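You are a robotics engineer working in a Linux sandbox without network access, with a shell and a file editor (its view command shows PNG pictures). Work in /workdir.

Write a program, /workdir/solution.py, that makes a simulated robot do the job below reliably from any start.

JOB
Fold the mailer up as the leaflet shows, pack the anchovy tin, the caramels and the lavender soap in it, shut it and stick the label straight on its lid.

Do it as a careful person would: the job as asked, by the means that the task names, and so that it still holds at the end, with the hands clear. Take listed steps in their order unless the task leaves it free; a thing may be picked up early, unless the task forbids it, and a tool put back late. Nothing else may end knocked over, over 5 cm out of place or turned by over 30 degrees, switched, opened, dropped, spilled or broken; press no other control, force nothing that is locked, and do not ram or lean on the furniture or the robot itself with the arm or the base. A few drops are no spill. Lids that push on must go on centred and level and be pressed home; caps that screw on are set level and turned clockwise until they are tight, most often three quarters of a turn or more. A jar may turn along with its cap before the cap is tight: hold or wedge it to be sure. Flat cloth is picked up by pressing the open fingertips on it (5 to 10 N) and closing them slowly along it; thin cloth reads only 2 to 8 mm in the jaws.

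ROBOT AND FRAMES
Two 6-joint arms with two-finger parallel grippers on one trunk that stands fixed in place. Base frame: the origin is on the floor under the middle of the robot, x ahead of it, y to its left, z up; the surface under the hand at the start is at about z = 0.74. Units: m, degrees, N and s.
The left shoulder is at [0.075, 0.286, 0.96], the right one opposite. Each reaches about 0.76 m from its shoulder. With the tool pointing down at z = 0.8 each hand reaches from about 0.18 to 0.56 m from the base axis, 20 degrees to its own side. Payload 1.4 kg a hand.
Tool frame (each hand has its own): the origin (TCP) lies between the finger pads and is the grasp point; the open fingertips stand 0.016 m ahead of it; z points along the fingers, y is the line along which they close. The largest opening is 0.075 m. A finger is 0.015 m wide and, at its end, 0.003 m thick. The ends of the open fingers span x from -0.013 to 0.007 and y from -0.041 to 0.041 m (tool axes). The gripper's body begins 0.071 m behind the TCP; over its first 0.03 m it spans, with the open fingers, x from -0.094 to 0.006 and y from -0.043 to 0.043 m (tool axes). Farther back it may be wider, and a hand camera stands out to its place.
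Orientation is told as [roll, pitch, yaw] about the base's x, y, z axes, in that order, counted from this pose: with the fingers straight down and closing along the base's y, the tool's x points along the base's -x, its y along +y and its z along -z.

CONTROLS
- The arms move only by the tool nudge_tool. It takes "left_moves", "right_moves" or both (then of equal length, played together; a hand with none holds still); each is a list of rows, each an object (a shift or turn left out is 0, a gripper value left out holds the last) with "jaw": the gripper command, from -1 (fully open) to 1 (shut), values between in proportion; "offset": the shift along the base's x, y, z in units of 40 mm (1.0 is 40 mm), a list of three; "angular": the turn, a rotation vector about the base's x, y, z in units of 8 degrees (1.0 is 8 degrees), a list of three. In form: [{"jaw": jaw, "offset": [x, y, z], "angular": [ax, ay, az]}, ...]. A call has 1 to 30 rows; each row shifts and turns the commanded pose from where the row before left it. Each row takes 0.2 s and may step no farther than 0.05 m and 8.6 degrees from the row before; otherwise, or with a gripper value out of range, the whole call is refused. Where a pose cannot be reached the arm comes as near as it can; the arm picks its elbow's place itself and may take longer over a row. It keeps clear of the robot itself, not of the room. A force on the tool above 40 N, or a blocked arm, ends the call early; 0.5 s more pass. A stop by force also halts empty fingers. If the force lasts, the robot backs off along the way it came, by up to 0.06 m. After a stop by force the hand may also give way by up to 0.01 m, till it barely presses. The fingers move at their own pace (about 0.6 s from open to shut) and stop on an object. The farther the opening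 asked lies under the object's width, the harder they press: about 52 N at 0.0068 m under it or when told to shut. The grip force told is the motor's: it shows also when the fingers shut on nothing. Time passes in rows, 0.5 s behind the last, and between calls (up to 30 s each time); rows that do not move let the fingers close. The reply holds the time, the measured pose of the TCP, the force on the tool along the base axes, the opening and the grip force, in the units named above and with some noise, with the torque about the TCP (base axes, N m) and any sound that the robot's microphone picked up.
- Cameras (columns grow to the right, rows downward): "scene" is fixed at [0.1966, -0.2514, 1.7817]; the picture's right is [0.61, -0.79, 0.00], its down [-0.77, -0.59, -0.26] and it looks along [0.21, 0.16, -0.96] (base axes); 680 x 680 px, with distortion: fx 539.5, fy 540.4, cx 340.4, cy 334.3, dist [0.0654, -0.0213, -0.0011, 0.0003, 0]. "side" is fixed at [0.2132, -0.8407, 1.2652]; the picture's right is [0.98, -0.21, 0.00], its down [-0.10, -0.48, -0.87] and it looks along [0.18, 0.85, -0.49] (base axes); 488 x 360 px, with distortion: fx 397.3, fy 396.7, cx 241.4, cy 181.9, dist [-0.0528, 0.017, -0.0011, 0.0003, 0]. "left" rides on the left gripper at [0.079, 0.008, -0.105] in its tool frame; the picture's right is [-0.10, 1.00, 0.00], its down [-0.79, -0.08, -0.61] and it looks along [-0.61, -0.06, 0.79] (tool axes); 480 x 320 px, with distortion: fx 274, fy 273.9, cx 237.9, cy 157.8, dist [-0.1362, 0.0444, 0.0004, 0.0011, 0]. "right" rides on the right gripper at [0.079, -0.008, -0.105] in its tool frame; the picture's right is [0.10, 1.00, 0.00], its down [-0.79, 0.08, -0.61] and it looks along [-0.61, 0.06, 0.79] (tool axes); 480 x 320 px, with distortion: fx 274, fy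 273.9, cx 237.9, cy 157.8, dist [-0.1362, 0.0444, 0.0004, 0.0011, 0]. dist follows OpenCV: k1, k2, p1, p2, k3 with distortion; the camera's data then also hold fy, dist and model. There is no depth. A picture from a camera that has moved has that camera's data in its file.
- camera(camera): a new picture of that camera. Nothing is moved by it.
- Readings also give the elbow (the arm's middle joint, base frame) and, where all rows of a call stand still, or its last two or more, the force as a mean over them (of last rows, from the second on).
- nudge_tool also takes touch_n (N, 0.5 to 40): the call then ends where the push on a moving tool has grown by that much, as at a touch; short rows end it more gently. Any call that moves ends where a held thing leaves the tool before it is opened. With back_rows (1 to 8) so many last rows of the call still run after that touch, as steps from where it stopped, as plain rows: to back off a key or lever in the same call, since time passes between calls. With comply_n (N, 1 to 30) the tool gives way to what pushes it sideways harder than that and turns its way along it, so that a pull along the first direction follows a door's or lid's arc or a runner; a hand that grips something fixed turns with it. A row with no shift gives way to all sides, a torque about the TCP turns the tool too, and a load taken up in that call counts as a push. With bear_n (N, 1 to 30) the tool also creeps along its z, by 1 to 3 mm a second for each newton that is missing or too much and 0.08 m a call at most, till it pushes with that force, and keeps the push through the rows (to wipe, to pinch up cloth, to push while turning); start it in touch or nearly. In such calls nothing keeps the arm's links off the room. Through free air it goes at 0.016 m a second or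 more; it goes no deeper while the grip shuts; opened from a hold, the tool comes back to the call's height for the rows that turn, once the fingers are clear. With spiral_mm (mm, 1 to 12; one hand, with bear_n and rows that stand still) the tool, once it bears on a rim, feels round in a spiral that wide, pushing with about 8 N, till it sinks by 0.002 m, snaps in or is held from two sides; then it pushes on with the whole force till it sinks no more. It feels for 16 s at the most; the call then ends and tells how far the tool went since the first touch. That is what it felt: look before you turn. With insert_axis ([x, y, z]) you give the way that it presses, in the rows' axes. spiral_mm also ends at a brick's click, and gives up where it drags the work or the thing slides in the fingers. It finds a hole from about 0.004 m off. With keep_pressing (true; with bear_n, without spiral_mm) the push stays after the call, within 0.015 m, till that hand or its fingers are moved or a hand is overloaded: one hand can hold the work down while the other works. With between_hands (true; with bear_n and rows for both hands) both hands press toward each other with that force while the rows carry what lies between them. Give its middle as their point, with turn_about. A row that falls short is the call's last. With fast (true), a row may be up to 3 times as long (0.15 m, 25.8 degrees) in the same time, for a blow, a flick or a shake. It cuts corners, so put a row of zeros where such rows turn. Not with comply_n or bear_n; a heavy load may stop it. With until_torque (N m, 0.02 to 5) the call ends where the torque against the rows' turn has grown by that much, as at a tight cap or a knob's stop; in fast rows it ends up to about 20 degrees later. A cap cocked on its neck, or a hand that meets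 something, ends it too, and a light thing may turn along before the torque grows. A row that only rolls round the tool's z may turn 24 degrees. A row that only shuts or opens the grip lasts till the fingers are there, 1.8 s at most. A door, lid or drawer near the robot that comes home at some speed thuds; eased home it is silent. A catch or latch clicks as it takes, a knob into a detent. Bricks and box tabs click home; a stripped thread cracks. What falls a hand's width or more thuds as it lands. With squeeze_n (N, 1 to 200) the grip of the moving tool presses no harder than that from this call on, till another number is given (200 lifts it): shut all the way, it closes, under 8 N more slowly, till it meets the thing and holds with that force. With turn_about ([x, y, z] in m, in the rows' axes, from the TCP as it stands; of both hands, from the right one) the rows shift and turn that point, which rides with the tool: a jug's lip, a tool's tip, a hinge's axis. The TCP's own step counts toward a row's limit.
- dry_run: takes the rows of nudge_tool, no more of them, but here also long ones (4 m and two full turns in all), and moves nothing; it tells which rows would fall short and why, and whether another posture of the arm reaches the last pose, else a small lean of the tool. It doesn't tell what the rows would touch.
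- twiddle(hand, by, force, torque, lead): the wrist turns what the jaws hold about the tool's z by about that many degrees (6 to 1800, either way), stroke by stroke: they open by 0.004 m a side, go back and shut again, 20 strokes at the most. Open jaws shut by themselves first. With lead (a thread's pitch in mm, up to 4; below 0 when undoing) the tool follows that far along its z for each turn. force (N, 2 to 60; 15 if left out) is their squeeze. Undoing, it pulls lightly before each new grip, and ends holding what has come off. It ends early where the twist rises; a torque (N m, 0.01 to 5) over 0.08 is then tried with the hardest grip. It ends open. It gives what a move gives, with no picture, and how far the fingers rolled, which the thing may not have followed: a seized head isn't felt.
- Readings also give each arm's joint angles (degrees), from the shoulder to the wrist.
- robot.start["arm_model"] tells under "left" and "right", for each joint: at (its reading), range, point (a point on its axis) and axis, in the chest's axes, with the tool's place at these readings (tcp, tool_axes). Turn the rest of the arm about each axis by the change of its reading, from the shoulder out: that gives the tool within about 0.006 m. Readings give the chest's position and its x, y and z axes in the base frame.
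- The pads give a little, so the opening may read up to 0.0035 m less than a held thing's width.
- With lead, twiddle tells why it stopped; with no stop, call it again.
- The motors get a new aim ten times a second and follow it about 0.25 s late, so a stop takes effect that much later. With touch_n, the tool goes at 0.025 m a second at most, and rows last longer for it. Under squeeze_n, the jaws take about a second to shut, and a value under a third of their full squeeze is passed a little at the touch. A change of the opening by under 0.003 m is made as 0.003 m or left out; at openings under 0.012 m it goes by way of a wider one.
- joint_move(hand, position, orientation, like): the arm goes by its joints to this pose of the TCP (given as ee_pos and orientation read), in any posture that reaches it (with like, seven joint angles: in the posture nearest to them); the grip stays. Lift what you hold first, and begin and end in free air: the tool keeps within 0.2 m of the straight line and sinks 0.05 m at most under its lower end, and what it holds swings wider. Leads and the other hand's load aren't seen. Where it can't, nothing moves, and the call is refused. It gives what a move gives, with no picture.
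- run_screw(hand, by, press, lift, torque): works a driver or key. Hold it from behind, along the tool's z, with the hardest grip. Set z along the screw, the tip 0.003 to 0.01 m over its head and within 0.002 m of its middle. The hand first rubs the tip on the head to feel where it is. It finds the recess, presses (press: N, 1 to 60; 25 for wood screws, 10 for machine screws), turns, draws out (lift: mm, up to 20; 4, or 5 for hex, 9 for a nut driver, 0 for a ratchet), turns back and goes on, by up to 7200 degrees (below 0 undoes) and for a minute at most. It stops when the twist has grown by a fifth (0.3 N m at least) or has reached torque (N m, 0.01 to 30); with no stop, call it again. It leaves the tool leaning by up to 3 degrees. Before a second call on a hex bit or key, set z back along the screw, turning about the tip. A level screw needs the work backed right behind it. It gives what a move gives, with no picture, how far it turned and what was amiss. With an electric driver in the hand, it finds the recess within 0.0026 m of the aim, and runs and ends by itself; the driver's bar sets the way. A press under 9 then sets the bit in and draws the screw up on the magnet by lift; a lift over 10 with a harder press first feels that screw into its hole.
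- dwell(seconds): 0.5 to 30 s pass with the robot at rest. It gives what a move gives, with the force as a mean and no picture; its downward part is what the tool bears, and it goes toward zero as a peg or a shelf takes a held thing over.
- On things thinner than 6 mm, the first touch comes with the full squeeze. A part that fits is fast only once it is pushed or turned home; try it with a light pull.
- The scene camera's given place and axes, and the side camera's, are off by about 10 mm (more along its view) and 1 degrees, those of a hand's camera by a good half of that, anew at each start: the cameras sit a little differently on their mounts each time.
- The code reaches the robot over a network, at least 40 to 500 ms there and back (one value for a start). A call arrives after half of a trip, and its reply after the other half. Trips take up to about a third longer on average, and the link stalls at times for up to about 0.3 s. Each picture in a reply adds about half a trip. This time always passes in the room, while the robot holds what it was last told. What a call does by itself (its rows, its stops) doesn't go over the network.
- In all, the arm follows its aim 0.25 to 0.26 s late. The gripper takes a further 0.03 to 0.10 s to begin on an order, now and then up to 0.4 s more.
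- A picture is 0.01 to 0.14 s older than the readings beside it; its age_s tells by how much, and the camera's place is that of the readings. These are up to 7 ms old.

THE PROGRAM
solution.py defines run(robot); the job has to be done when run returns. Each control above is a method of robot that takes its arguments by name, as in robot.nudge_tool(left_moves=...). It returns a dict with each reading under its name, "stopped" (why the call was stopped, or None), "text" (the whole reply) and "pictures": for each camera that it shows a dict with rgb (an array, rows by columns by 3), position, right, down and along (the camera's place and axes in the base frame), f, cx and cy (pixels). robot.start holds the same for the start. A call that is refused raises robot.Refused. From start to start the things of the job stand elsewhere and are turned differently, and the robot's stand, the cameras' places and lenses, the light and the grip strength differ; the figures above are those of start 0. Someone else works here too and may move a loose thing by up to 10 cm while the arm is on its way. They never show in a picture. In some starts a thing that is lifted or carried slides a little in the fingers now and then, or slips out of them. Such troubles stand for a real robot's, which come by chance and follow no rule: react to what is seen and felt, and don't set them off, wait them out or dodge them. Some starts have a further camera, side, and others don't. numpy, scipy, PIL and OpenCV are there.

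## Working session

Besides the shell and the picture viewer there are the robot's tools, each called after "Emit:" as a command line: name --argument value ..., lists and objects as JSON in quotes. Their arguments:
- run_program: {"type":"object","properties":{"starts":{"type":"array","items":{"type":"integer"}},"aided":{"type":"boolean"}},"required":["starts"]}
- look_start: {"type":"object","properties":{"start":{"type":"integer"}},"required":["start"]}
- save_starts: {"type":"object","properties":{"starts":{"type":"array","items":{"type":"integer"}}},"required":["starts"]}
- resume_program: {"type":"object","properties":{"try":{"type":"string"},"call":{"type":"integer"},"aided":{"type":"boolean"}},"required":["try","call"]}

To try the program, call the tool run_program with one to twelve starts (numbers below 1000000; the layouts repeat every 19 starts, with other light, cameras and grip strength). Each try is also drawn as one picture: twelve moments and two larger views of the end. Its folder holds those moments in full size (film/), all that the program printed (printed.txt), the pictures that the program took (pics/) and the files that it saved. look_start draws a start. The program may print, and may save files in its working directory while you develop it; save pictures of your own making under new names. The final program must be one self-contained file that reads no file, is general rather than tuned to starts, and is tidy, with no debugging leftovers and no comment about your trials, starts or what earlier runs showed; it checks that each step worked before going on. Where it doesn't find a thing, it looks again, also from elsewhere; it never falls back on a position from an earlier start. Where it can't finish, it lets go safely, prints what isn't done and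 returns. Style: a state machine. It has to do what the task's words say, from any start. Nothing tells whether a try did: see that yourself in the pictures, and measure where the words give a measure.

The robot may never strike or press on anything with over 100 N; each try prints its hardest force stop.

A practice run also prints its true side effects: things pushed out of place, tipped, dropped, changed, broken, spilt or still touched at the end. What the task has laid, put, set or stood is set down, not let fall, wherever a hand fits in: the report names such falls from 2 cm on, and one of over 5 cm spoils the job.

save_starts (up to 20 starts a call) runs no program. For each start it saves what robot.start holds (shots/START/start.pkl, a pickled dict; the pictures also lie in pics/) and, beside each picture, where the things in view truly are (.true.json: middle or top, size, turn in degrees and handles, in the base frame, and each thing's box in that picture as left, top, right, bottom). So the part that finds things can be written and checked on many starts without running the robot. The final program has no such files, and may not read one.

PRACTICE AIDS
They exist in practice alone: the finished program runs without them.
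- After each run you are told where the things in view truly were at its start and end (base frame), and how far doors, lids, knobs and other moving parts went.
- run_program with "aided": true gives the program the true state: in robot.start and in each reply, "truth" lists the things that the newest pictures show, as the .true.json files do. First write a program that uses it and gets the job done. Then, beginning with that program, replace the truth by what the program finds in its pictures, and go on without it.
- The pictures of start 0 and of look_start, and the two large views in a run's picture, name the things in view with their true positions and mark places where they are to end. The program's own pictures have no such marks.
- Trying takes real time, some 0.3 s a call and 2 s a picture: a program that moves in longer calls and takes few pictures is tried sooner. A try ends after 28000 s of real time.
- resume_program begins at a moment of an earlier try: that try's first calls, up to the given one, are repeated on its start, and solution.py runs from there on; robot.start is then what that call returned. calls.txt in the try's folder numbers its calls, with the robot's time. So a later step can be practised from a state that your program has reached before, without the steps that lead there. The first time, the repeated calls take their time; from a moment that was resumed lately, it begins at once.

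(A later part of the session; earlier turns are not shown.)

```bash
cd /workdir; cat src/d_fold.py
```

```text
# ---------------------------------------------------------------- folding

AHEAD, LEFT = np.array([1.0, 0.0, 0.0]), np.array([0.0, 1.0, 0.0])
SPINE = np.array([0.007, 0.0, 0.016])  # the end of the fingers' straight edge


PRY_OPENING = 0.075


def jaws_at(opening):
    return 1 - 2 * opening / 0.075


def pad(R, facing, opening=PRY_OPENING):
    """The inner corner of that fingertip whose pad faces the given way."""
    return SPINE - np.array([0, opening / 2, 0]) * np.sign(R[:, 1] @ facing)


def sided(hand, yaw, ahead, leftward):
    """Tool axes as given for work on the left side, mirrored for the right."""
    return aim(SIDE[hand] * yaw, ahead, SIDE[hand] * leftward)


def on_panel(panel, angles, x, y, off=0.0):
    """Where a point of a panel's outer face lies, or a point this far off it."""
    return place(folded(angles)[panel], [x, y, -off])


def behind_edge(T, edge, R, tip, depth):
    """The tool pose in which a finger lies against an edge of the panel T and reaches behind it."""
    along = R[:, 2] - max(0.0, R[:, 2] @ T[:3, 2]) * T[:3, 2]
    return tip_at(place(T, edge) + depth * unit(along), R, tip)


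class Folder:
    """The moves that fold the mailer; all places are in the mailer's frame."""

    def __init__(self, hands):
        self.hands = hands
        self.box = np.eye(4)
        self.angles = {}
        self.things = {}
        self.loads = {}

    def at(self, point, R, tip=TIP):
        return self.box @ tip_at(point, R, tip)

    def way(self, vector):
        return self.box[:3, :3] @ np.asarray(vector, float)

    def rise(self, hand, height):
        goal = self.hands[hand].goal
        self.hands.go(hand, shifted(goal, UP * max(0.0, TABLE + height - place(goal, TIP)[2])))

    def slabs(self):
        """All that a hand has to keep clear of."""
        panels = folded(self.angles)
        raised = [name for name in PANELS if abs(panels[name][2, 2] - 1) + abs(panels[name][2, 3]) > 0.003]
        return [Slab(self.box @ panels[name], PANELS[name][3], CARD) for name in raised] + list(self.things.values())

    def router(self, hand, jaw=None):
        opening = self.hands[hand].opening if jaw is None else 0.075 * (1 - jaw) / 2
        return Router(self.hands, hand, self.slabs(), opening, self.loads.get(hand))

    def travel(self, hand, pose, height, jaw=None):
        """To a pose, by way of a height over the table."""
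        self.rise(hand, height)
        self.hands.anchor(hand)
        above = shifted(pose, UP * max(0.0, TABLE + height - place(pose, TIP)[2]))
        self.hands.go(hand, *self.router(hand, jaw).route(above), pose, jaw=jaw, rest=1, free=True)

    def park(self, hand, height=0.12):
        s = SIDE[hand]
        self.travel(hand, tip_at([0.33, s * 0.25, TABLE + height], aim(0, 5, 0)), height)

    def hold(self, hand, x, y, R, force=20.0, height=0.08):
        """Press the mailer down with the shut fingers."""
        self.travel(hand, self.at([x, y, 0.015], R), height, SHUT)
        self.bear(hand, x, y, R, force)

    def bear(self, hand, x, y, R, force):
        self.hands.go(hand, self.at([x, y, CARD], R), step=0.005, push=-3 * UP)
        self.hands.press(hand, -force * UP)

    def let_go(self, hand, height=0.08):
        """Ease the push, and draw the fingers back along their length."""
        arm = self.hands[hand]
        self.hands.press(hand, -2 * UP)
        here = arm.pose
        back = -here[:3, 2] / max(0.5, -here[2, 2])
        self.hands.go(hand, shifted(here, 0.012 * UP), step=0.006)
        self.hands.go(hand, shifted(here, 0.012 * UP + (height - 0.012) * back))

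    def reach_edge(self, hand, edge, inward, R, force):
        """Set an open finger on the table beside a flat panel and push its pad against the cut edge.

        Gives the height at which the fingertip reads there.
        """
        arm, go = self.hands[hand], self.hands.go
        arm.contact = tip = pad(R, inward)
        go(hand, self.at(edge - 0.011 * inward + 0.008 * UP, R, tip), step=0.008, rest=1, free=True)
        go(hand, self.at(edge - 0.009 * inward, R, tip), step=0.003, push=-2.5 * UP, rest=1)
        ground = np.clip(place(arm.pose, tip)[2] - TABLE, -0.003, 0.004)
        self.trace("down", hand, tip)
        go(hand, self.at(edge - 0.008 * inward + ground * UP, R, tip), push=-1.0 * UP)
        go(hand, self.at(edge + ground * UP, R, tip), step=0.002, push=self.way(3 * inward - 1.0 * UP))
        self.hands.press(hand, self.way(force * inward - 1.5 * UP))
        self.trace("edge", hand, tip)
        return ground

    def swing(self, hand, crease, goal, station, force=0.0, most=10.0, step=6.0, gain=150.0, rows=3):
        """Turn a crease to an angle; station(angle) gives the pose, the way the panel moves and a further push.

        The push that the crease needs is found on the way, from how far the fingertip trails.
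        """
        arm, start = self.hands[hand], self.angles.get(crease, 0.0)
        marks = np.linspace(start, goal, int(abs(goal - start) / step) + 2)
        for last, mark in zip(marks, marks[1:]):
            poses, normals, pushes = zip(*[station(a) for a in np.linspace(last, mark, rows + 1)[1:]])
            self.angles[crease] = mark
            for _ in range(3):
                self.hands.follow({hand: [self.box @ T for T in poses]},
                                  pushes={hand: [self.way(p + force * n) for p, n in zip(pushes, normals)]})
                lag = (place(arm.goal, arm.contact) - place(arm.pose, arm.contact)) @ self.way(normals[-1])
                self.trace(f"swing {mark:.0f} force {force:.1f}", hand, arm.contact)
                spent, force = force >= most, np.clip(force + gain * lag, 0.0, most)
                if lag < 0.006 or spent or not gain:
                    break
                poses, normals, pushes = poses[-1:] * 2, normals[-1:] * 2, pushes[-1:] * 2
        return force

    def set_crease(self, hand, crease, station, force, seconds=8.0):
        """Hold a fold till it has set, and ease it back to where it will rest."""
        fold = self.angles[crease]
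        self.hands.call("dwell", seconds=seconds)
        self.trace("held", hand, self.hands[hand].contact)
        rest = 0.62 * (fold - 5)
        angles = np.linspace(fold, rest - 4, int((fold - rest) / 6) + 2)[1:]
        poses, normals, _ = zip(*[station(a) for a in angles])
        self.angles[crease] = rest
        self.hands.follow({hand: [self.box @ T for T in poses]}, pushes={hand: [
            self.way(n) * force * max(0.0, (a - rest) / (fold - rest) - 0.3) for a, n in zip(angles, normals)]})
        self.trace("eased", hand, self.hands[hand].contact)

    def leave(self, hand, away, distance=0.04):
        """Move off a panel, and back along the fingers."""
        arm = self.hands[hand]
        off = shifted(arm.goal, self.way(away))
        self.hands.go(hand, off, shifted(off, -distance * off[:3, 2]), step=0.015)
        arm.contact = TIP

    # ------------------------------------------------------------ front and back

    def crease_walls(self, back=72.0, front=70.0):
        """Crease the back wall by lifting all that lies before it, and the front wall on the way down."""
        edge, ground = np.array([-0.1208, -0.036, 0.0]), 0.0

        def prying(a):
            T, R = inverse(folded({"back": a})["back"]), aim(97, 5, 15)
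            return tip_at(place(T, edge) + ground * UP, R, pad(R, AHEAD)), T[:3, 2], 8 * T[:3, 0]

        def resting(a):
            T, R = inverse(folded({"back": a})["back"]), aim(92, 24, 24)
            return behind_edge(T, edge, R, pad(R, AHEAD), 0.018), T[:3, 2], T[:3, 0] * np.interp(a, [20, 50], [2.5, 0])

        self.travel("right", self.box @ shifted(prying(0)[0], [-0.012, 0, 0.03]), 0.06, OPEN)
        self.hold("left", 0.092, 0.02, aim(-72, -5, -40), 20)
        self.look()
        self.lifted = True
        ground = self.reach_edge("right", edge, AHEAD, prying(0)[0][:3, :3], 8)
        self.hands.press("right", self.way(8 * AHEAD + 0.5 * UP), 3)
        self.swing("right", "back", 4, prying, 0.5, gain=0, step=4, rows=4)
        self.swing("right", "back", 34, prying, 1.5, most=3, step=6, gain=50, rows=4)
        self.hands.call("dwell", seconds=3)
        self.swing("right", "back", 10, prying, 0.0, gain=0, step=12, rows=5)
        self.leave("right", [-0.012, 0, 0], 0.0)
        self.look()
        self.hands.go("right", self.box @ shifted(resting(8)[0], [-0.02, 0, 0]), step=0.01, rest=1, free=True)
        self.hands["right"].contact = pad(resting(8)[0][:3, :3], AHEAD)
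        self.hands.go("right", self.box @ resting(8)[0], step=0.004, push=self.way(resting(8)[2]))
        self.angles["back"] = 8.0
        self.hands.press("left", -14 * UP)
        force = self.swing("right", "back", back, resting, 1.0, most=3, step=8, gain=50, rows=4)
        self.set_crease("right", "back", resting, force, 6)

        rest = self.angles["back"]
        self.let_go("left", 0.06)

        def on_floor(a):
            R = aim(np.interp(a, [10, 35], [-20, -65]), 0, -32)
            return self.at(place(inverse(folded({"back": a})["back"]), [0.015, 0.02, CARD + 0.001]), R)

        self.hands.go("left", shifted(on_floor(rest), 0.02 * UP), on_floor(rest), step=0.015, rest=1)
        self.trace("over", "left")
        down = np.linspace(rest, 7, 12)
        self.hands.follow({"left": [on_floor(a) for a in down], "right": [self.box @ resting(a - 1)[0] for a in down]})
        self.trace("tipped", "right", self.hands["right"].contact)
        self.lifted, self.angles["front"] = False, 20.0
        station = self.front_station(edge[1])
        pose, normal, push = station(20)
        self.hands.follow({"left": line(on_floor(7), on_floor(0), 0.0012), "right": [self.box @ pose] * 5},
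                          pushes={"left": -22 * UP, "right": self.way(push + 2 * normal)})
        self.trace("pressed", "right", self.hands["right"].contact)
        self.swing("right", "front", 40, station, 2.5, most=8, step=5, gain=150)
        self.hands.press("left", -15 * UP)
        force = self.swing("right", "front", front, station, 2.5, most=5, step=8, gain=100)
        self.set_crease("right", "front", station, force, 5)
        self.leave("right", [-0.008, 0, 0], 0.03)
        self.let_go("left")

    def front_station(self, y, along=3.0, opening=PRY_OPENING):
        def station(a):
            T = folded({"front": a})["front"]
            R = aim(92, np.interp(a, [60, 110, 150], [24, 5, 0]), 24)
            return (behind_edge(T, [-0.1208, y, 0], R, pad(R, AHEAD, opening), 0.015), T[:3, 2],
                    T[:3, 0] * np.interp(a, [25, 55], [along, 0]))
        return station

    def overfold_front(self, fold):
        station = self.front_station(-0.06, 1.5, 0.04)
        rest = self.angles["front"]
        self.hold("left", 0.015, 0.075, aim(-50, 0, -35), 18, 0.10)
        start = self.box @ shifted(station(rest)[0], [-0.012, 0, 0])
        self.travel("right", start, 0.09, jaws_at(0.04))
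        self.hands["right"].contact = pad(station(rest)[0][:3, :3], AHEAD, 0.04)
        force = self.swing("right", "front", fold, station, 1.0, most=5, step=10, gain=100)
        self.set_crease("right", "front", station, force)
        self.leave("right", [-0.012, 0, 0])
        self.let_go("left")

    def overfold_back(self, fold):
        """Push the back wall over by the left wing of the lid."""
        def station(a):
            T = folded({"back": a})["back"]
            R = aim(30, np.interp(a, [45, 80], [16, 3]), np.interp(a, [60, 110], [-58, -45]))
            return behind_edge(T, [0.185, 0.14, 0], R, SPINE, np.interp(a, [35, 60], [0.016, 0.025])), T[:3, 2], np.zeros(3)

        rest = self.angles["back"]
        self.hands.go("left", tip_at([0.33, 0.25, TABLE + 0.1], aim(0, 10, -20)))
        if fold < 110:
            self.hold("right", -0.025, -0.045, aim(90, 16, 28), 15, 0.10)
        else:
            self.hold("right", -0.016, -0.15, aim(-30, 2, 39), 20, 0.10)
        start = station(rest - 6)[0]
        self.hands.go("left", self.box @ shifted(start, 0.045 * LEFT), jaw=SHUT)
        self.hands.go("left", self.box @ start, step=0.015, rest=1, free=True)
        self.trace("behind", "left", SPINE)
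        self.hands["left"].contact = SPINE
        force = self.swing("left", "back", fold, station, 0.5, most=3, step=8, gain=60)
        self.set_crease("left", "back", station, force)
        pose, normal, _ = station(self.angles["back"] - 6)
        self.hands.go("left", self.box @ tip_at(place(pose, TIP) + 0.05 * LEFT, aim(30, 16, -50)))
        self.hands["left"].contact = TIP
        self.let_go("right")

    # ------------------------------------------------------------ ears

    def fold_ear(self, hand, end, fold):
        """Push an ear round low down, where the push hardly moves its wall."""
        s, ear, helper = SIDE[hand], f"{hand} {end} ear", OTHER[hand]
        x, spot, lean, swings = {
            "front": (-0.075, (0.018, -0.035), (120, 2, 26), [(58, 20, -13), (60, 16, -18), (50, 16, -17)]),
            "back": (0.075, (-0.036, -0.036), (80, -5, 34), [(40, -12, -30), (52, 12, -31), (62, 20, -29)]),
        }[end]

        def station(a):
            T = folded({**self.angles, ear: a})[ear]
            R = sided(hand, *[np.interp(a, [0, 70, 145], k) for k in zip(*swings)])
            return tip_at(place(T, [x, s * 0.138, -0.005]), R), T[:3, 2], np.zeros(3)

        self.park(hand)
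        self.hold(helper, spot[0], s * spot[1], sided(hand, *lean), 22, 0.10)
        start = self.box @ station(self.angles.get(ear, 0.0) - 18)[0]
        self.travel(hand, shifted(start, self.way([0, 0.04 * s, 0.02])), 0.05, SHUT)
        self.hands.go(hand, start, step=0.012, rest=1, free=True)
        force = self.swing(hand, ear, fold, station, 0.7, most=3, step=10, gain=80)
        self.set_crease(hand, ear, station, min(force, 1.2))
        self.leave(hand, -0.012 * station(self.angles[ear])[1], 0.08)
        self.let_go(helper, 0.10)

    # ------------------------------------------------------------ sides

    def bend_side(self, hand, outer, roll):
        """Take a side strip to be bent so; gives the pose of its inner wall."""
        self.angles.update({hand + " outer": outer, hand + " top": roll / 2, hand + " inner": roll / 2})
        return folded(self.angles)[hand + " inner"]

    def hold_floor(self, hand, force=22.0):
        self.hold(hand, 0.0, SIDE[hand] * 0.035, sided(hand, -100, 9, -25), force, 0.10)

    def pry_side(self, hand):
        s, ground = SIDE[hand], 0.0
        edge, inward, R = np.array([-0.014, s * 0.227, 0.0]), -s * LEFT, sided(hand, 4, 21, -5)

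        def prying(a):
            end = place(self.bend_side(hand, 1, a), edge)
            chord = unit(np.array([edge[0], s * 0.0983, 0]) - end)
            return (tip_at(end + ground * UP, R, pad(R, inward)), s * np.cross(chord, AHEAD),
                    chord * np.interp(a, [30, 50], [9, 7]))

        self.travel(hand, self.box @ shifted(prying(0)[0], -0.012 * inward + 0.03 * UP), 0.06, OPEN)
        ground = self.reach_edge(hand, edge, inward, R, 9)
        self.hands.press(hand, self.way(9 * inward + 0.5 * UP), 3)
        self.angles["pry"] = 0.0
        self.swing(hand, "pry", 6, prying, 0.5, gain=0, step=7, rows=4)
        self.swing(hand, "pry", 44, prying, 1.5, most=3, step=8, gain=50, rows=4)
        self.hands.call("dwell", seconds=3)
        self.swing(hand, "pry", 20, prying, 0.0, gain=0, step=15, rows=5)
        self.leave(hand, -0.015 * inward, 0.0)

    def crease_side(self, hand):
        """Get a finger under the raised end of a strip, pinch it, and crease its outer wall."""
        s, arm = SIDE[hand], self.hands[hand]
        edge, inward, opening = np.array([-0.005, s * 0.227, 0.0]), -s * LEFT, 0.05
        outer, start = self.angles[hand + " outer"], self.angles[hand + " top"] + self.angles[hand + " inner"]

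        def under(k):
            T = self.bend_side(hand, outer + k * (18 - outer), start + k * (24 - start))
            R = sided(hand, 0, 15, np.interp(k, [0, 1], [-32, -42]))
            depth = min(0.03, (place(T, edge)[2] - 0.003) / -R[2, 2])
            return behind_edge(T, edge, R, pad(R, inward, opening), depth), T[:3, 2], -s * T[:3, 1] * 1.0

        def pinched(outer, roll):
            T = self.bend_side(hand, outer, roll)
            R = T[:3, :3] @ rx(-s * 90) @ aim(0, 20, 0)
            return self.box @ tip_at(place(T, [-0.002, s * 0.197, CARD / 2]), R)

        first = under(0)[0]
        self.hands.go(hand, self.box @ shifted(first, -0.025 * inward + 0.002 * UP), step=0.01, jaw=jaws_at(opening), rest=1, free=True)
        arm.contact = pad(first[:3, :3], inward, opening)
        self.hands.go(hand, self.box @ first, step=0.005, push=self.way(1.5 * inward))
        self.trace("under", hand, arm.contact)
        for k in (0.33, 0.66, 1.0):
            pose, normal, push = under(k)
            self.hands.go(hand, self.box @ pose, step=0.006, push=self.way(push + 1.2 * normal))
            self.trace("lifted", hand, arm.contact)
        arm.contact = TIP
        self.hands.go(hand, pinched(25, 27), step=0.004, jaw=SHUT, squeeze_n=20, rest=4)
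        self.trace(f"pinched {arm.opening}", hand)
        for stops in (np.linspace((25, 27), (55, 16), 8), np.linspace((55, 16), (86, 8), 8)):
            self.hands.follow({hand: [pinched(*a) for a in stops[1:]]}, pushes={hand: self.way(1.5 * inward)})
            self.trace("raised", hand)
        self.hands.call("dwell", seconds=6)
        self.trace("held", hand)
        self.hands.follow({hand: [pinched(*a) for a in np.linspace((86, 8), (50, 16), 8)[1:]]})
        self.hands.grip(hand, jaws_at(0.03), squeeze_n=200)
        self.leave(hand, np.zeros(3), 0.05)

    def straddle(self, hand, stops):
        """Lead two open fingertips along stops: each one's place outward and up (mm), then the push (N)."""
        s = SIDE[hand]

        def station(stop):
            lead, trail = np.array([[-8, s * stop[0], stop[1]], [-8, s * stop[2], stop[3]]]) / 1000
            R = rx(-s * np.degrees(np.arctan2(stop[1] - stop[3], stop[2] - stop[0]))) @ aim(0, 24, 0)
            return (self.at((lead + trail) / 2, R), jaws_at(min(0.075, np.linalg.norm(lead - trail))),
                    self.way([0, s * stop[4], stop[5]]))

        if len(stops) == 1:
            return station(stops[0])[0]
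        for last, stop in zip(stops, stops[1:]):
            poses, jaws, pushes = zip(*[station(k) for k in np.linspace(last, stop, 5)[1:]])
            self.hands.follow({hand: poses}, {hand: jaws}, pushes={hand: pushes}, squeeze_n=25)
            self.trace(f"rolled {stop[:4]} {self.hands[hand].opening} {self.hands.reply[hand + '_grip_force']}", hand)

    def roll_side(self, hand):
        """One open finger turns the inner wall over while the other backs the outer wall."""
        stops = [[172, 64, 211, 25, 0, 0], [150, 76, 189, 37, -0.7, 0.3], [122, 85, 161, 46, -1.2, 0.1],
                 [92, 85, 131, 46, -2.2, -1.2], [84, 81, 121, 44, -2.4, -2.6], [77, 75, 113, 42, -1.5, -3.6],
                 [70, 59, 102, 36, 0, -3.6], [65, 43, 101, 33, 0, -3], [66, 31, 101, 27, 0, -3], [73, 24, 101, 23, 0, -2]]
        first = self.straddle(hand, stops[:1])
        self.hands.go(hand, shifted(first, self.way([0, SIDE[hand] * 0.035, 0.02])), first, jaw=OPEN, rest=1, free=True)
        self.straddle(hand, stops)

    def draw_ears(self, hand):
        """Lay the open fingers across two ears and close them: that pulls the front and the back upright."""
        s, R, edge = SIDE[hand], sided(hand, 90, 0, -46), np.array([-0.016, 0, 0.004])
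        heights, openings = np.linspace(0.064, 0.053, 11), np.linspace(0.072, 0.032, 11)
        over = [self.at([0, s * 0.099, z], R, edge) for z in heights]
        self.hands[hand].contact = edge
        self.travel(hand, shifted(over[0], 0.012 * UP), 0.10, jaws_at(openings[0]))
        self.hands.go(hand, over[0], step=0.004, push=-2 * UP)
        self.hands.press(hand, -7 * UP)
        self.trace("on ears", hand, edge)
        self.hands.follow({hand: over[1:]}, {hand: jaws_at(openings[1:])}, rest=2, pushes={hand: -12 * UP})
        self.trace("drawn", hand, edge)

    def lock_side(self, hand):
        """Pinch the double wall lightly and let the pads slide down it: that draws the tabs into their slots."""
        s = SIDE[hand]

        def astride(y, z):
            return self.at([-0.008, s * y, z], aim(0, 24, 0))

        arm, self.hands.heard = self.hands[hand], ""
        self.hands.go(hand, astride(0.095, 0.031), step=0.0012, jaw=SHUT, rest=2, squeeze_n=200)
        self.trace(f"pinched {arm.opening} {self.hands.reply[hand + '_grip_force']}", hand)
        for squeeze in (10, 13, 8):
            self.hands.grip(hand, jaws_at(0.018), squeeze_n=200)
            if "click" in self.hands.heard:
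                break
            self.hands.go(hand, astride(0.095, 0.031), step=0.004, rest=1)
            self.hands.grip(hand, SHUT, squeeze_n=squeeze)
            self.trace(f"pinched {arm.opening} {self.hands.reply[hand + '_grip_force']}", hand)
            for push, z in zip((8, 13, 17, 20, 23, 26, 29), np.linspace(0.031, 0.013, 7)):
                self.hands.go(hand, astride(0.095, z), step=0.002, push=-push * UP, rest=1)
                self.trace(f"slid {push} {arm.opening} {self.hands.reply[hand + '_grip_force']}", hand)
                if "click" in self.hands.heard or arm.tip[2] < TABLE + 0.012:
                    break
            self.hands.go(hand, astride(0.095, arm.tip[2] - TABLE), rest=2)
        self.hands.grip(hand, jaws_at(0.035), squeeze_n=200)
        self.hands.go(hand, self.at([-0.02, s * 0.092, 0.085], aim(0, 24, 0)))

    def press_home(self, hand, force=25.0, x=0.0):
        s, edge = SIDE[hand], np.array([-0.016, 0, 0.004])
        R = rz(-s * 14) @ sided(hand, 90, 0, -43)
        self.hands[hand].contact = edge
        self.travel(hand, self.at([x, s * 0.092, 0.08], R, edge), 0.10, SHUT)
        self.hands.go(hand, self.at([x, s * 0.092, 0.067], R, edge), step=0.004, push=-2 * UP)
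        for k in (0.4, 0.7, 1.0):
            self.hands.press(hand, -force * k * UP, 4)
            self.trace("home", hand, edge)

    def lift_off(self, hand):
        """Take the fingers off the top of a side."""
        self.hands.press(hand, -2 * UP, 4)
        self.hands.go(hand, shifted(self.hands[hand].goal, 0.03 * UP), step=0.008)
        self.hands[hand].contact = TIP

    lifted = False

    def look(self):
        pass

    def trace(self, text, hand=None, tip=TIP):
        pass
```

```bash
cd /workdir; cat src/e_pack.py src/f_lid.py; cat dev/aid.py dev/devrun.py; cat solution.py
```

```text
# ---------------------------------------------------------------- the goods

GOODS = {
    "anchovy tin": {"size": (0.092, 0.048, 0.018), "hand": "left", "bed": 0.054, "lean": 10},
    "caramels": {"size": (0.085, 0.042, 0.018), "hand": "left", "bed": -0.057, "lean": -10},
    "lavender soap": {"size": (0.062, 0.040, 0.018), "hand": "right", "bed": -0.003, "lean": 0},
}
GRASP = tip_at([-0.003, 0, 0.006], aim(0, 28, 0))  # the tool in the frame of a thing that it holds


class Packer(Folder):
    """The moves that carry the goods."""

    def fetch(self, name, pose, to):
        """Draw a thing that lies far off nearer, with the fingertips pressed on its top."""
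        hand, height = GOODS[name]["hand"], GOODS[name]["size"][2]
        start, end = pose[:3, 3] + height * UP, np.r_[to, TABLE + height]
        outward = start - [0.075, SIDE[hand] * 0.286, 0]
        R = rz(np.degrees(np.arctan2(outward[1], outward[0]))) @ aim(0, 35, 0)
        self.travel(hand, tip_at(start + 0.014 * UP, R, SPINE), 0.08, SHUT)
        self.hands.go(hand, tip_at(start, R, SPINE), step=0.005, push=-4 * UP, rest=1)
        self.trace("on top", hand)
        self.hands.go(hand, tip_at(end, R, SPINE), step=0.008, push=-4 * UP + 1.5 * unit(end - start), rest=1)
        self.trace("fetched", hand)
        self.let_go(hand)

    def pick(self, name, pose):
        hand, (length, width, _) = GOODS[name]["hand"], GOODS[name]["size"]
        arm, router = self.hands[hand], self.router(hand, OPEN)
        tool = max((pose @ frame(R=rz(flip)) @ GRASP for flip in (0, 180)), key=lambda T: router.room(T, arm.middle)[0])
        self.travel(hand, shifted(tool, 0.03 * UP), 0.09, OPEN)
        self.hands.go(hand, tool, step=0.008, rest=1, free=True)
        self.hands.settle(hand)
        self.hands.grip(hand, SHUT, squeeze_n=14)
        self.trace(f"gripped {arm.opening} {self.hands.reply[hand + '_grip_force']}", hand)
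        self.loads[hand] = place(inverse(GRASP), np.c_[rectangle(length - 0.012, width - 0.012), [0.009] * 4])
        self.rise(hand, 0.09)

    def put(self, name, pose, lean=0.0):
        """Set a thing down; with a lean, its one long edge comes first."""
        hand, width = GOODS[name]["hand"], GOODS[name]["size"][1]
        arm, tool = self.hands[hand], pose @ frame(UP * width / 2 * np.sin(np.radians(abs(lean))), rx(lean)) @ GRASP
        self.travel(hand, shifted(tool, 0.008 * UP), 0.095)
        self.hands.settle(hand)
        self.hands.go(hand, tool, step=0.003, push=-1.5 * UP, rest=1)
        self.trace(f"set {arm.opening}", hand)
        self.hands.grip(hand, jaws_at(width + 0.005), squeeze_n=200)
        del self.loads[hand]
        self.hands.go(hand, shifted(tool, pose[:3, :3] @ rx(lean) @ (0.025 * UP)), step=0.007)
        self.rise(hand, 0.09)

    def pack(self, name, pose):
        self.pick(name, pose)
        self.put(name, self.box @ frame([0.004, GOODS[name]["bed"], CARD]), GOODS[name]["lean"])


# ---------------------------------------------------------------- the lid

class Closer(Packer):
    """The moves that shut the mailer."""

    def fold_wing(self, hand, fold):
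        s, wing, helper = SIDE[hand], hand + " wing", OTHER[hand]
        swings, lid = [(48, -6, -32), (46, -2, -31), (40, 39, -30)], self.angles.get("lid", 0.0)

        def station(a):
            T = folded({**self.angles, wing: a, "lid": lid + np.interp(a, [0, 18, 45, 90, 155], [0, 11, 8, 2, -5])})[wing]
            R = sided(hand, *[np.interp(a, [0, 75, 155], k) for k in zip(*swings)])
            return tip_at(place(T, [0.176, s * 0.129, -0.005]), R), T[:3, 2], np.zeros(3)

        self.park(hand)
        self.press_home(helper, 18, -0.015)
        start = self.box @ station(self.angles.get(wing, 0.0) - 18)[0]
        self.travel(hand, shifted(start, self.way([0, 0.04 * s, 0.01])), 0.12, SHUT)
        self.hands.go(hand, start, step=0.012, rest=1, free=True)
        self.hands.settle(hand)
        force = self.swing(hand, wing, fold, station, 2.0, most=4.5, step=10, gain=100)
        self.set_crease(hand, wing, station, min(force, 1.5))
        self.leave(hand, -0.012 * station(self.angles[wing])[1], 0.06)
        self.lift_off(helper)

    @staticmethod
    def across(tilt, lean=30.0):
        """Axes of the right tool with its jaws across the lid's edge."""
        return aim(0, tilt, 0) @ DOWN @ aim(90, 0, lean)

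    def crease_tuck(self):
        """Pinch the tuck flap and turn it forward about its crease, while the lid is bent back."""
        def pinched(lid, tuck, depth=0.25):
            self.angles.update(lid=lid, tuck=tuck)
            T = folded(self.angles)["tuck"]
            return self.at(place(T, [depth, 0.0, CARD / 2]), self.across(self.angles["back"] - 90 + lid + tuck, 34))

        def bend(*stops):
            for last, stop in zip(stops, stops[1:]):
                marks = np.linspace(last, stop, 7)[1:]
                self.hands.follow({"right": [pinched(*m[:2]) for m in marks]}, pushes={"right": [self.way(m[2] * AHEAD) for m in marks]})
                self.trace(f"bent {stop}", "right")

        lid = self.angles.get("lid", 0.0)
        self.press_home("left", 20, -0.015)
        self.travel("right", shifted(pinched(lid, 0, 0.257), self.way(-0.1 * LEFT)), 0.15, jaws_at(0.04))
        self.hands.go("right", pinched(lid, 0), step=0.012, rest=1, free=True)
        self.hands.settle("right")
        self.hands.grip("right", SHUT, squeeze_n=30)
        self.trace(f"pinched {self.hands['right'].opening}", "right")
        bend((lid, 0, 0), (-3, 28, 2.2), (-10, 66, 3.0), (-22, 105, 3.4))
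        self.hands.call("dwell", seconds=8)
        self.trace("held", "right")
        bend((-22, 105, 3.4), (-8, 78, 1.2), (2, 58, -0.5))
        self.hands.grip("right", jaws_at(0.03), squeeze_n=200)
        self.hands.go("right", pinched(0, 58, 0.305), step=0.015)
        self.lift_off("left")

    def fork(self, stops):
        """Lead the open right fingertips along stops, one on the tuck flap and one behind the lid.

        A stop holds the angles of the lid and the flap; how far (mm) from their crease the one tip lies on the flap,
        and the other down the lid and off it; and the push (N) down the lid and into it.
        """
        def station(stop):
            panels = folded({**self.angles, "lid": stop[0], "tuck": stop[1]})
            lead = place(panels["tuck"], [0.2368 + stop[2] / 1000, 0.015, 0])
            trail = place(panels["lid"], [0.2368 - stop[3] / 1000, 0.015, -stop[4] / 1000])
            R = self.across(np.degrees(np.arctan2(trail[2] - lead[2], trail[0] - lead[0])))
            return (self.at((lead + trail) / 2, R), jaws_at(np.linalg.norm(lead - trail)),
                    self.way(panels["lid"][:3, :3] @ [-stop[5], 0, stop[6]]))

        if len(stops) == 1:
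            return station(stops[0])
        for last, stop in zip(stops, stops[1:]):
            poses, jaws, pushes = zip(*[station(k) for k in np.linspace(last, stop, 5)[1:]])
            self.angles.update(lid=stop[0], tuck=stop[1])
            self.hands.follow({"right": poses}, {"right": jaws}, pushes={"right": pushes}, squeeze_n=20)
            self.trace(f"forked {stop[:5]} {self.hands['right'].opening} {self.hands.reply['right_grip_force']}", "right")

    def shut_lid(self, tuck=118.0):
        """Bend the flap no farther than it takes to get it in: its spring holds the lid shut."""
        stops = [[0, 44, 38, -26, 16, 0, 0], [2, 63, 36, -14, 16, 1.5, 0], [6, 80, 35, -2, 14, 3.3, -0.3], [9, 96, 34, 12, 7, 4.5, -0.5],
                 [12, 108, 34, 22, 0, 4.5, -0.3], [30, 110, 34, 24, 0, 4, 2.0], [45, 112, 34, 26, 0, 3, 2.2],
                 [56, tuck, 34, 27, 0, 2.5, 2.2], [69, tuck, 33, 27, 0, 2, 2.4], [73, 75, 27, 26, 0, 0.5, 3],
                 [81, 25, 22, 25, 0, 0, 3.5], [91, -8, 22, 24, 0, 0, 7]]
        first, jaw, _ = self.fork(stops[:1])
        self.travel("right", first, 0.205, jaw)
        self.hands.settle("right")
        self.fork(stops)
        self.hands.call("dwell", seconds=15)
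        self.trace("held", "right")
from devrun import *
from sol import *
NAMES={'mailer front wall':'front','mailer back wall':'back','mailer lid':'lid','mailer tuck flap':'tuck'}
for h in HANDS:
    NAMES.update({f'mailer {h} front ear':f'{h} front ear',f'mailer {h} back ear':f'{h} back ear',f'mailer {h} lid wing':f'{h} wing',f'mailer {h} outer wall':f'{h} outer',f'mailer {h} wall top':f'{h} top',f'mailer {h} inner wall':f'{h} inner'})
QUIET=[False]
def _trace(self,text,hand=None,tip=TIP):
    spy=self.hands.robot;s=''
    if QUIET[0] and text.split()[0] in ('swing','down','edge','lifted','under','eased','behind','over','tipped','pressed') and not (text.startswith('swing') and np.linalg.norm(place(self.hands[hand].goal,tip)-place(self.hands[hand].pose,tip))>0.018): return
    if text=='held':
        for c in ('side','scene'): self.hands.picture(c)
    if hand:
        a=self.hands[hand];I=inverse(self.box)
        s=f"{hand[0]} {place(I@a.pose,tip)*1e3} miss {(place(I@a.goal,tip)-place(I@a.pose,tip))*1e3} felt {I[:3,:3]@a.felt()}"
    A=spy.angles().replace('?','').split();last=spy.__dict__.get('lastA',[]);spy.lastA=A
    if text!='see': A=[a for a in A if a not in last]
    B=spy.box();B0=spy.__dict__.get('lastB','');spy.lastB=B
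    print(f"[{spy.n}] {text} {s} | {' '.join(A)} | {B if B!=B0 else ''}")
Folder.trace=_trace
def see(f,cams=('scene','side')):
    spy=f.hands.robot
    for c in cams: f.hands.picture(c)
    m=spy.truth['mailer'];f.box=on_table(*m['centre'][:2],m['yaw']+90)
    f.angles={NAMES[n]:t['now'] for n,t in spy.truth.items() if n in NAMES};f.trace('see')
def resume(robot,run,n):
    o=restore(run,n);spy=Spy(robot,n)
    f,tr=o if isinstance(o,tuple) else (Folder(o),{})
    f.__class__=TOP();[f.__dict__.setdefault(k,v) for k,v in TOP()(f.hands).__dict__.items()];f.hands.robot=spy;spy.truth={**tr,**spy.truth}
    return f,f.hands,spy
def keep(f): snap((f,f.hands.robot.truth),f.hands)
def _look(self):
    keep_=dict(self.angles);see(self);self.angles={**keep_,**self.angles}
Folder.look=_look
def thing(f,name):
    t=f.hands.robot.truth[name];return on_table(*t['centre'][:2],t['yaw'])
def tell(f):
    for n in GOODS:
        t=f.hands.robot.truth[n];print('  ',n,place(inverse(f.box),t['centre'])*1e3,'yaw %.0f'%wrap(t['yaw']-heading(f.box),180),'tilt',t['tilt'],'' if n in f.hands.robot.fresh else '?')
def fresh_leads(hs):
    for h in HANDS:
        a=hs[h];a.lead=np.c_[-SAG,FRICTION];a.doubt=np.tile(np.eye(2)*np.radians(0.4)**2,(6,1,1));hs.anchor(h)
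    hs.limber()
    for h in HANDS: print(h,'lead',*np.degrees(hs[h].lead).T)
"""Development harness: loads src/*.py into one namespace, logs calls, snapshots for resuming."""
import glob, pickle, sys, types, os, numpy as np
def load_src():
    if 'sol' in sys.modules: return sys.modules['sol']
    m=types.ModuleType('sol');sys.modules['sol']=m
    for f in sorted(glob.glob('/workdir/src/*.py')):
        exec(compile(open(f).read(),f,'exec'),m.__dict__)
    return m
S=load_src()
np.set_printoptions(precision=1,suppress=True,linewidth=200)
class Spy:
    """Wraps the robot: counts calls, keeps truth, logs."""
    def __init__(s,robot,n=0):
        s._r=robot;s.start=robot.start;s.Refused=robot.Refused;s.n=n;s.log=[];s.truth={t['name']:t for t in robot.start.get('truth',[])};s.fresh=set(s.truth);s.hook=None
    def __getattr__(s,name):
        def f(**kw):
            r=getattr(s._r,name)(**kw);s.n+=1
            for t in r.get('truth',[]): s.truth[t['name']]=t
            s.fresh={t['name'] for t in r.get('truth',[])}
            for t in r.get('truth',[]):
                w=t['name'].split()
                if w[-1]=='ear' and f'mailer {w[2]} wall' not in s.fresh and f'mailer {w[2]} wall' in s.truth and abs(t['axis'][2])>0.3:
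                    a=np.array(t['axis'])*np.sign(t['axis'][2]);n=f'mailer {w[2]} wall';y=np.radians(s.truth['mailer']['yaw']+90)
                    s.truth[n]={**s.truth[n],'now':np.degrees(np.arctan2(a[2],(a[0]*np.cos(y)+a[1]*np.sin(y))*(1 if w[2]=='back' else -1)))};s.fresh.add(n)
            s.log.append(dict(n=s.n,name=name,kw=kw,r=r,extra=s.hook() if s.hook else None))
            if r.get('stopped'): print(f'   [{s.n}] STOPPED',r['stopped'])
            for l in r['text'].split('\n'):
                if l.split(':')[0] in ('sound','heard','sounds','note') or 'short' in l: print(f'   [{s.n}] >>',l[:200])
            return r
        return f
    def angles(s):
        ab=lambda n:''.join(w[0] for w in n.split()[1:]).upper()
        return ' '.join(f"{ab(n)}={t['now']:.0f}{'' if n in s.fresh else '?'}" for n,t in sorted(s.truth.items()) if 'now' in t and abs(t['now'])>2.5)
    def box(s):
        m=s.truth.get('mailer');return m and '%.0f %.0f %.0f y%.0f t%.0f'%(*np.array(m['centre'])*1e3,m['yaw']+90,m['tilt'])
    def save(s): pickle.dump(s.log,open('log.pkl','wb'))
def snap(obj,hands):
    spy=hands.robot;hands.robot=None
    pickle.dump(obj,open(f'ctx_{spy.n}.pkl','wb'));hands.robot=spy
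    print(f'--- snapshot at call {spy.n}')
def restore(run,n):
    return pickle.load(open(glob.glob(f'/workdir/runs/{run:03d}_*')[0]+f'/ctx_{n}.pkl','rb'))
def show(hs,h,msg='',B=None):
    a=hs[h];B=np.eye(4) if B is None else B
    tip=S.place(S.inverse(B),a.tip)*1e3;m=a.miss()
    print(f"[{hs.robot.n}] {msg} {h[0]} tip {tip} miss {B[:3,:3].T@m[:3]*1e3} felt {B[:3,:3].T@a.felt()} | {hs.robot.angles()} | {hs.robot.box()}")
def TOP():
    c=S.Folder
    while c.__subclasses__(): c=c.__subclasses__()[0]
    return c
import sys; sys.path.insert(0,'/workdir/dev')
from aid import *
def run(robot):
    QUIET[0]=True
    f,hs,spy=resume(robot,66,789)
    def lab(t,cams=('side','right')):
        for c in cams: hs.picture(c)
        x=spy.truth['label'];a=hs['right'];print(spy.n,t,'' if 'label' in spy.fresh else '?',place(inverse(F),x['centre'])*1e3,'yaw %.0f'%(x['yaw']+90-heading(F)),x['tilt'],x['foot_top_z'],'| tip',place(inverse(F),a.tip)*1e3,'o %.1f'%(a.opening*1e3),hs.reply['right_grip_force'],spy.box(),spy.truth['mailer lid']['now'])
    try:
        F=f.box
        R=lambda t:aim(0,t,0)@DOWN@aim(90,0,-15)
        arc=lambda a,r=0.073:f.at([0.048-r*np.cos(np.radians(a)),-0.02,0.0657+r*np.sin(np.radians(a))],R(55))
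        hs.go('right',shifted(arc(42),0.008*UP),step=0.008,rest=1,free=True);hs.settle('right');lab('above',['side'])
        hs.follow({'right':[arc(a) for a in np.linspace(42,22,8)]},rest=1);lab('22')
        hs.follow({'right':[arc(a) for a in np.linspace(22,3,8)]},rest=1,pushes={'right':-1.5*UP});lab('3');keep(f)
        hs.go('right',shifted(arc(3),f.way([0.004,0,0.006])),step=0.002,jaw=jaws_at(0.014),squeeze_n=200,rest=2);lab('open')
        hs.go('right',shifted(arc(3),f.way([-0.012,0,0.008])),step=0.002,rest=2);lab('back 16')
        hs.go('right',shifted(arc(3),f.way([-0.035,0,0.012])),step=0.003,rest=2);lab('back 40')
        f.park('right');lab('parked');keep(f)
    except Trouble as e: print('TROUBLE',e)
    finally: spy.save()
```

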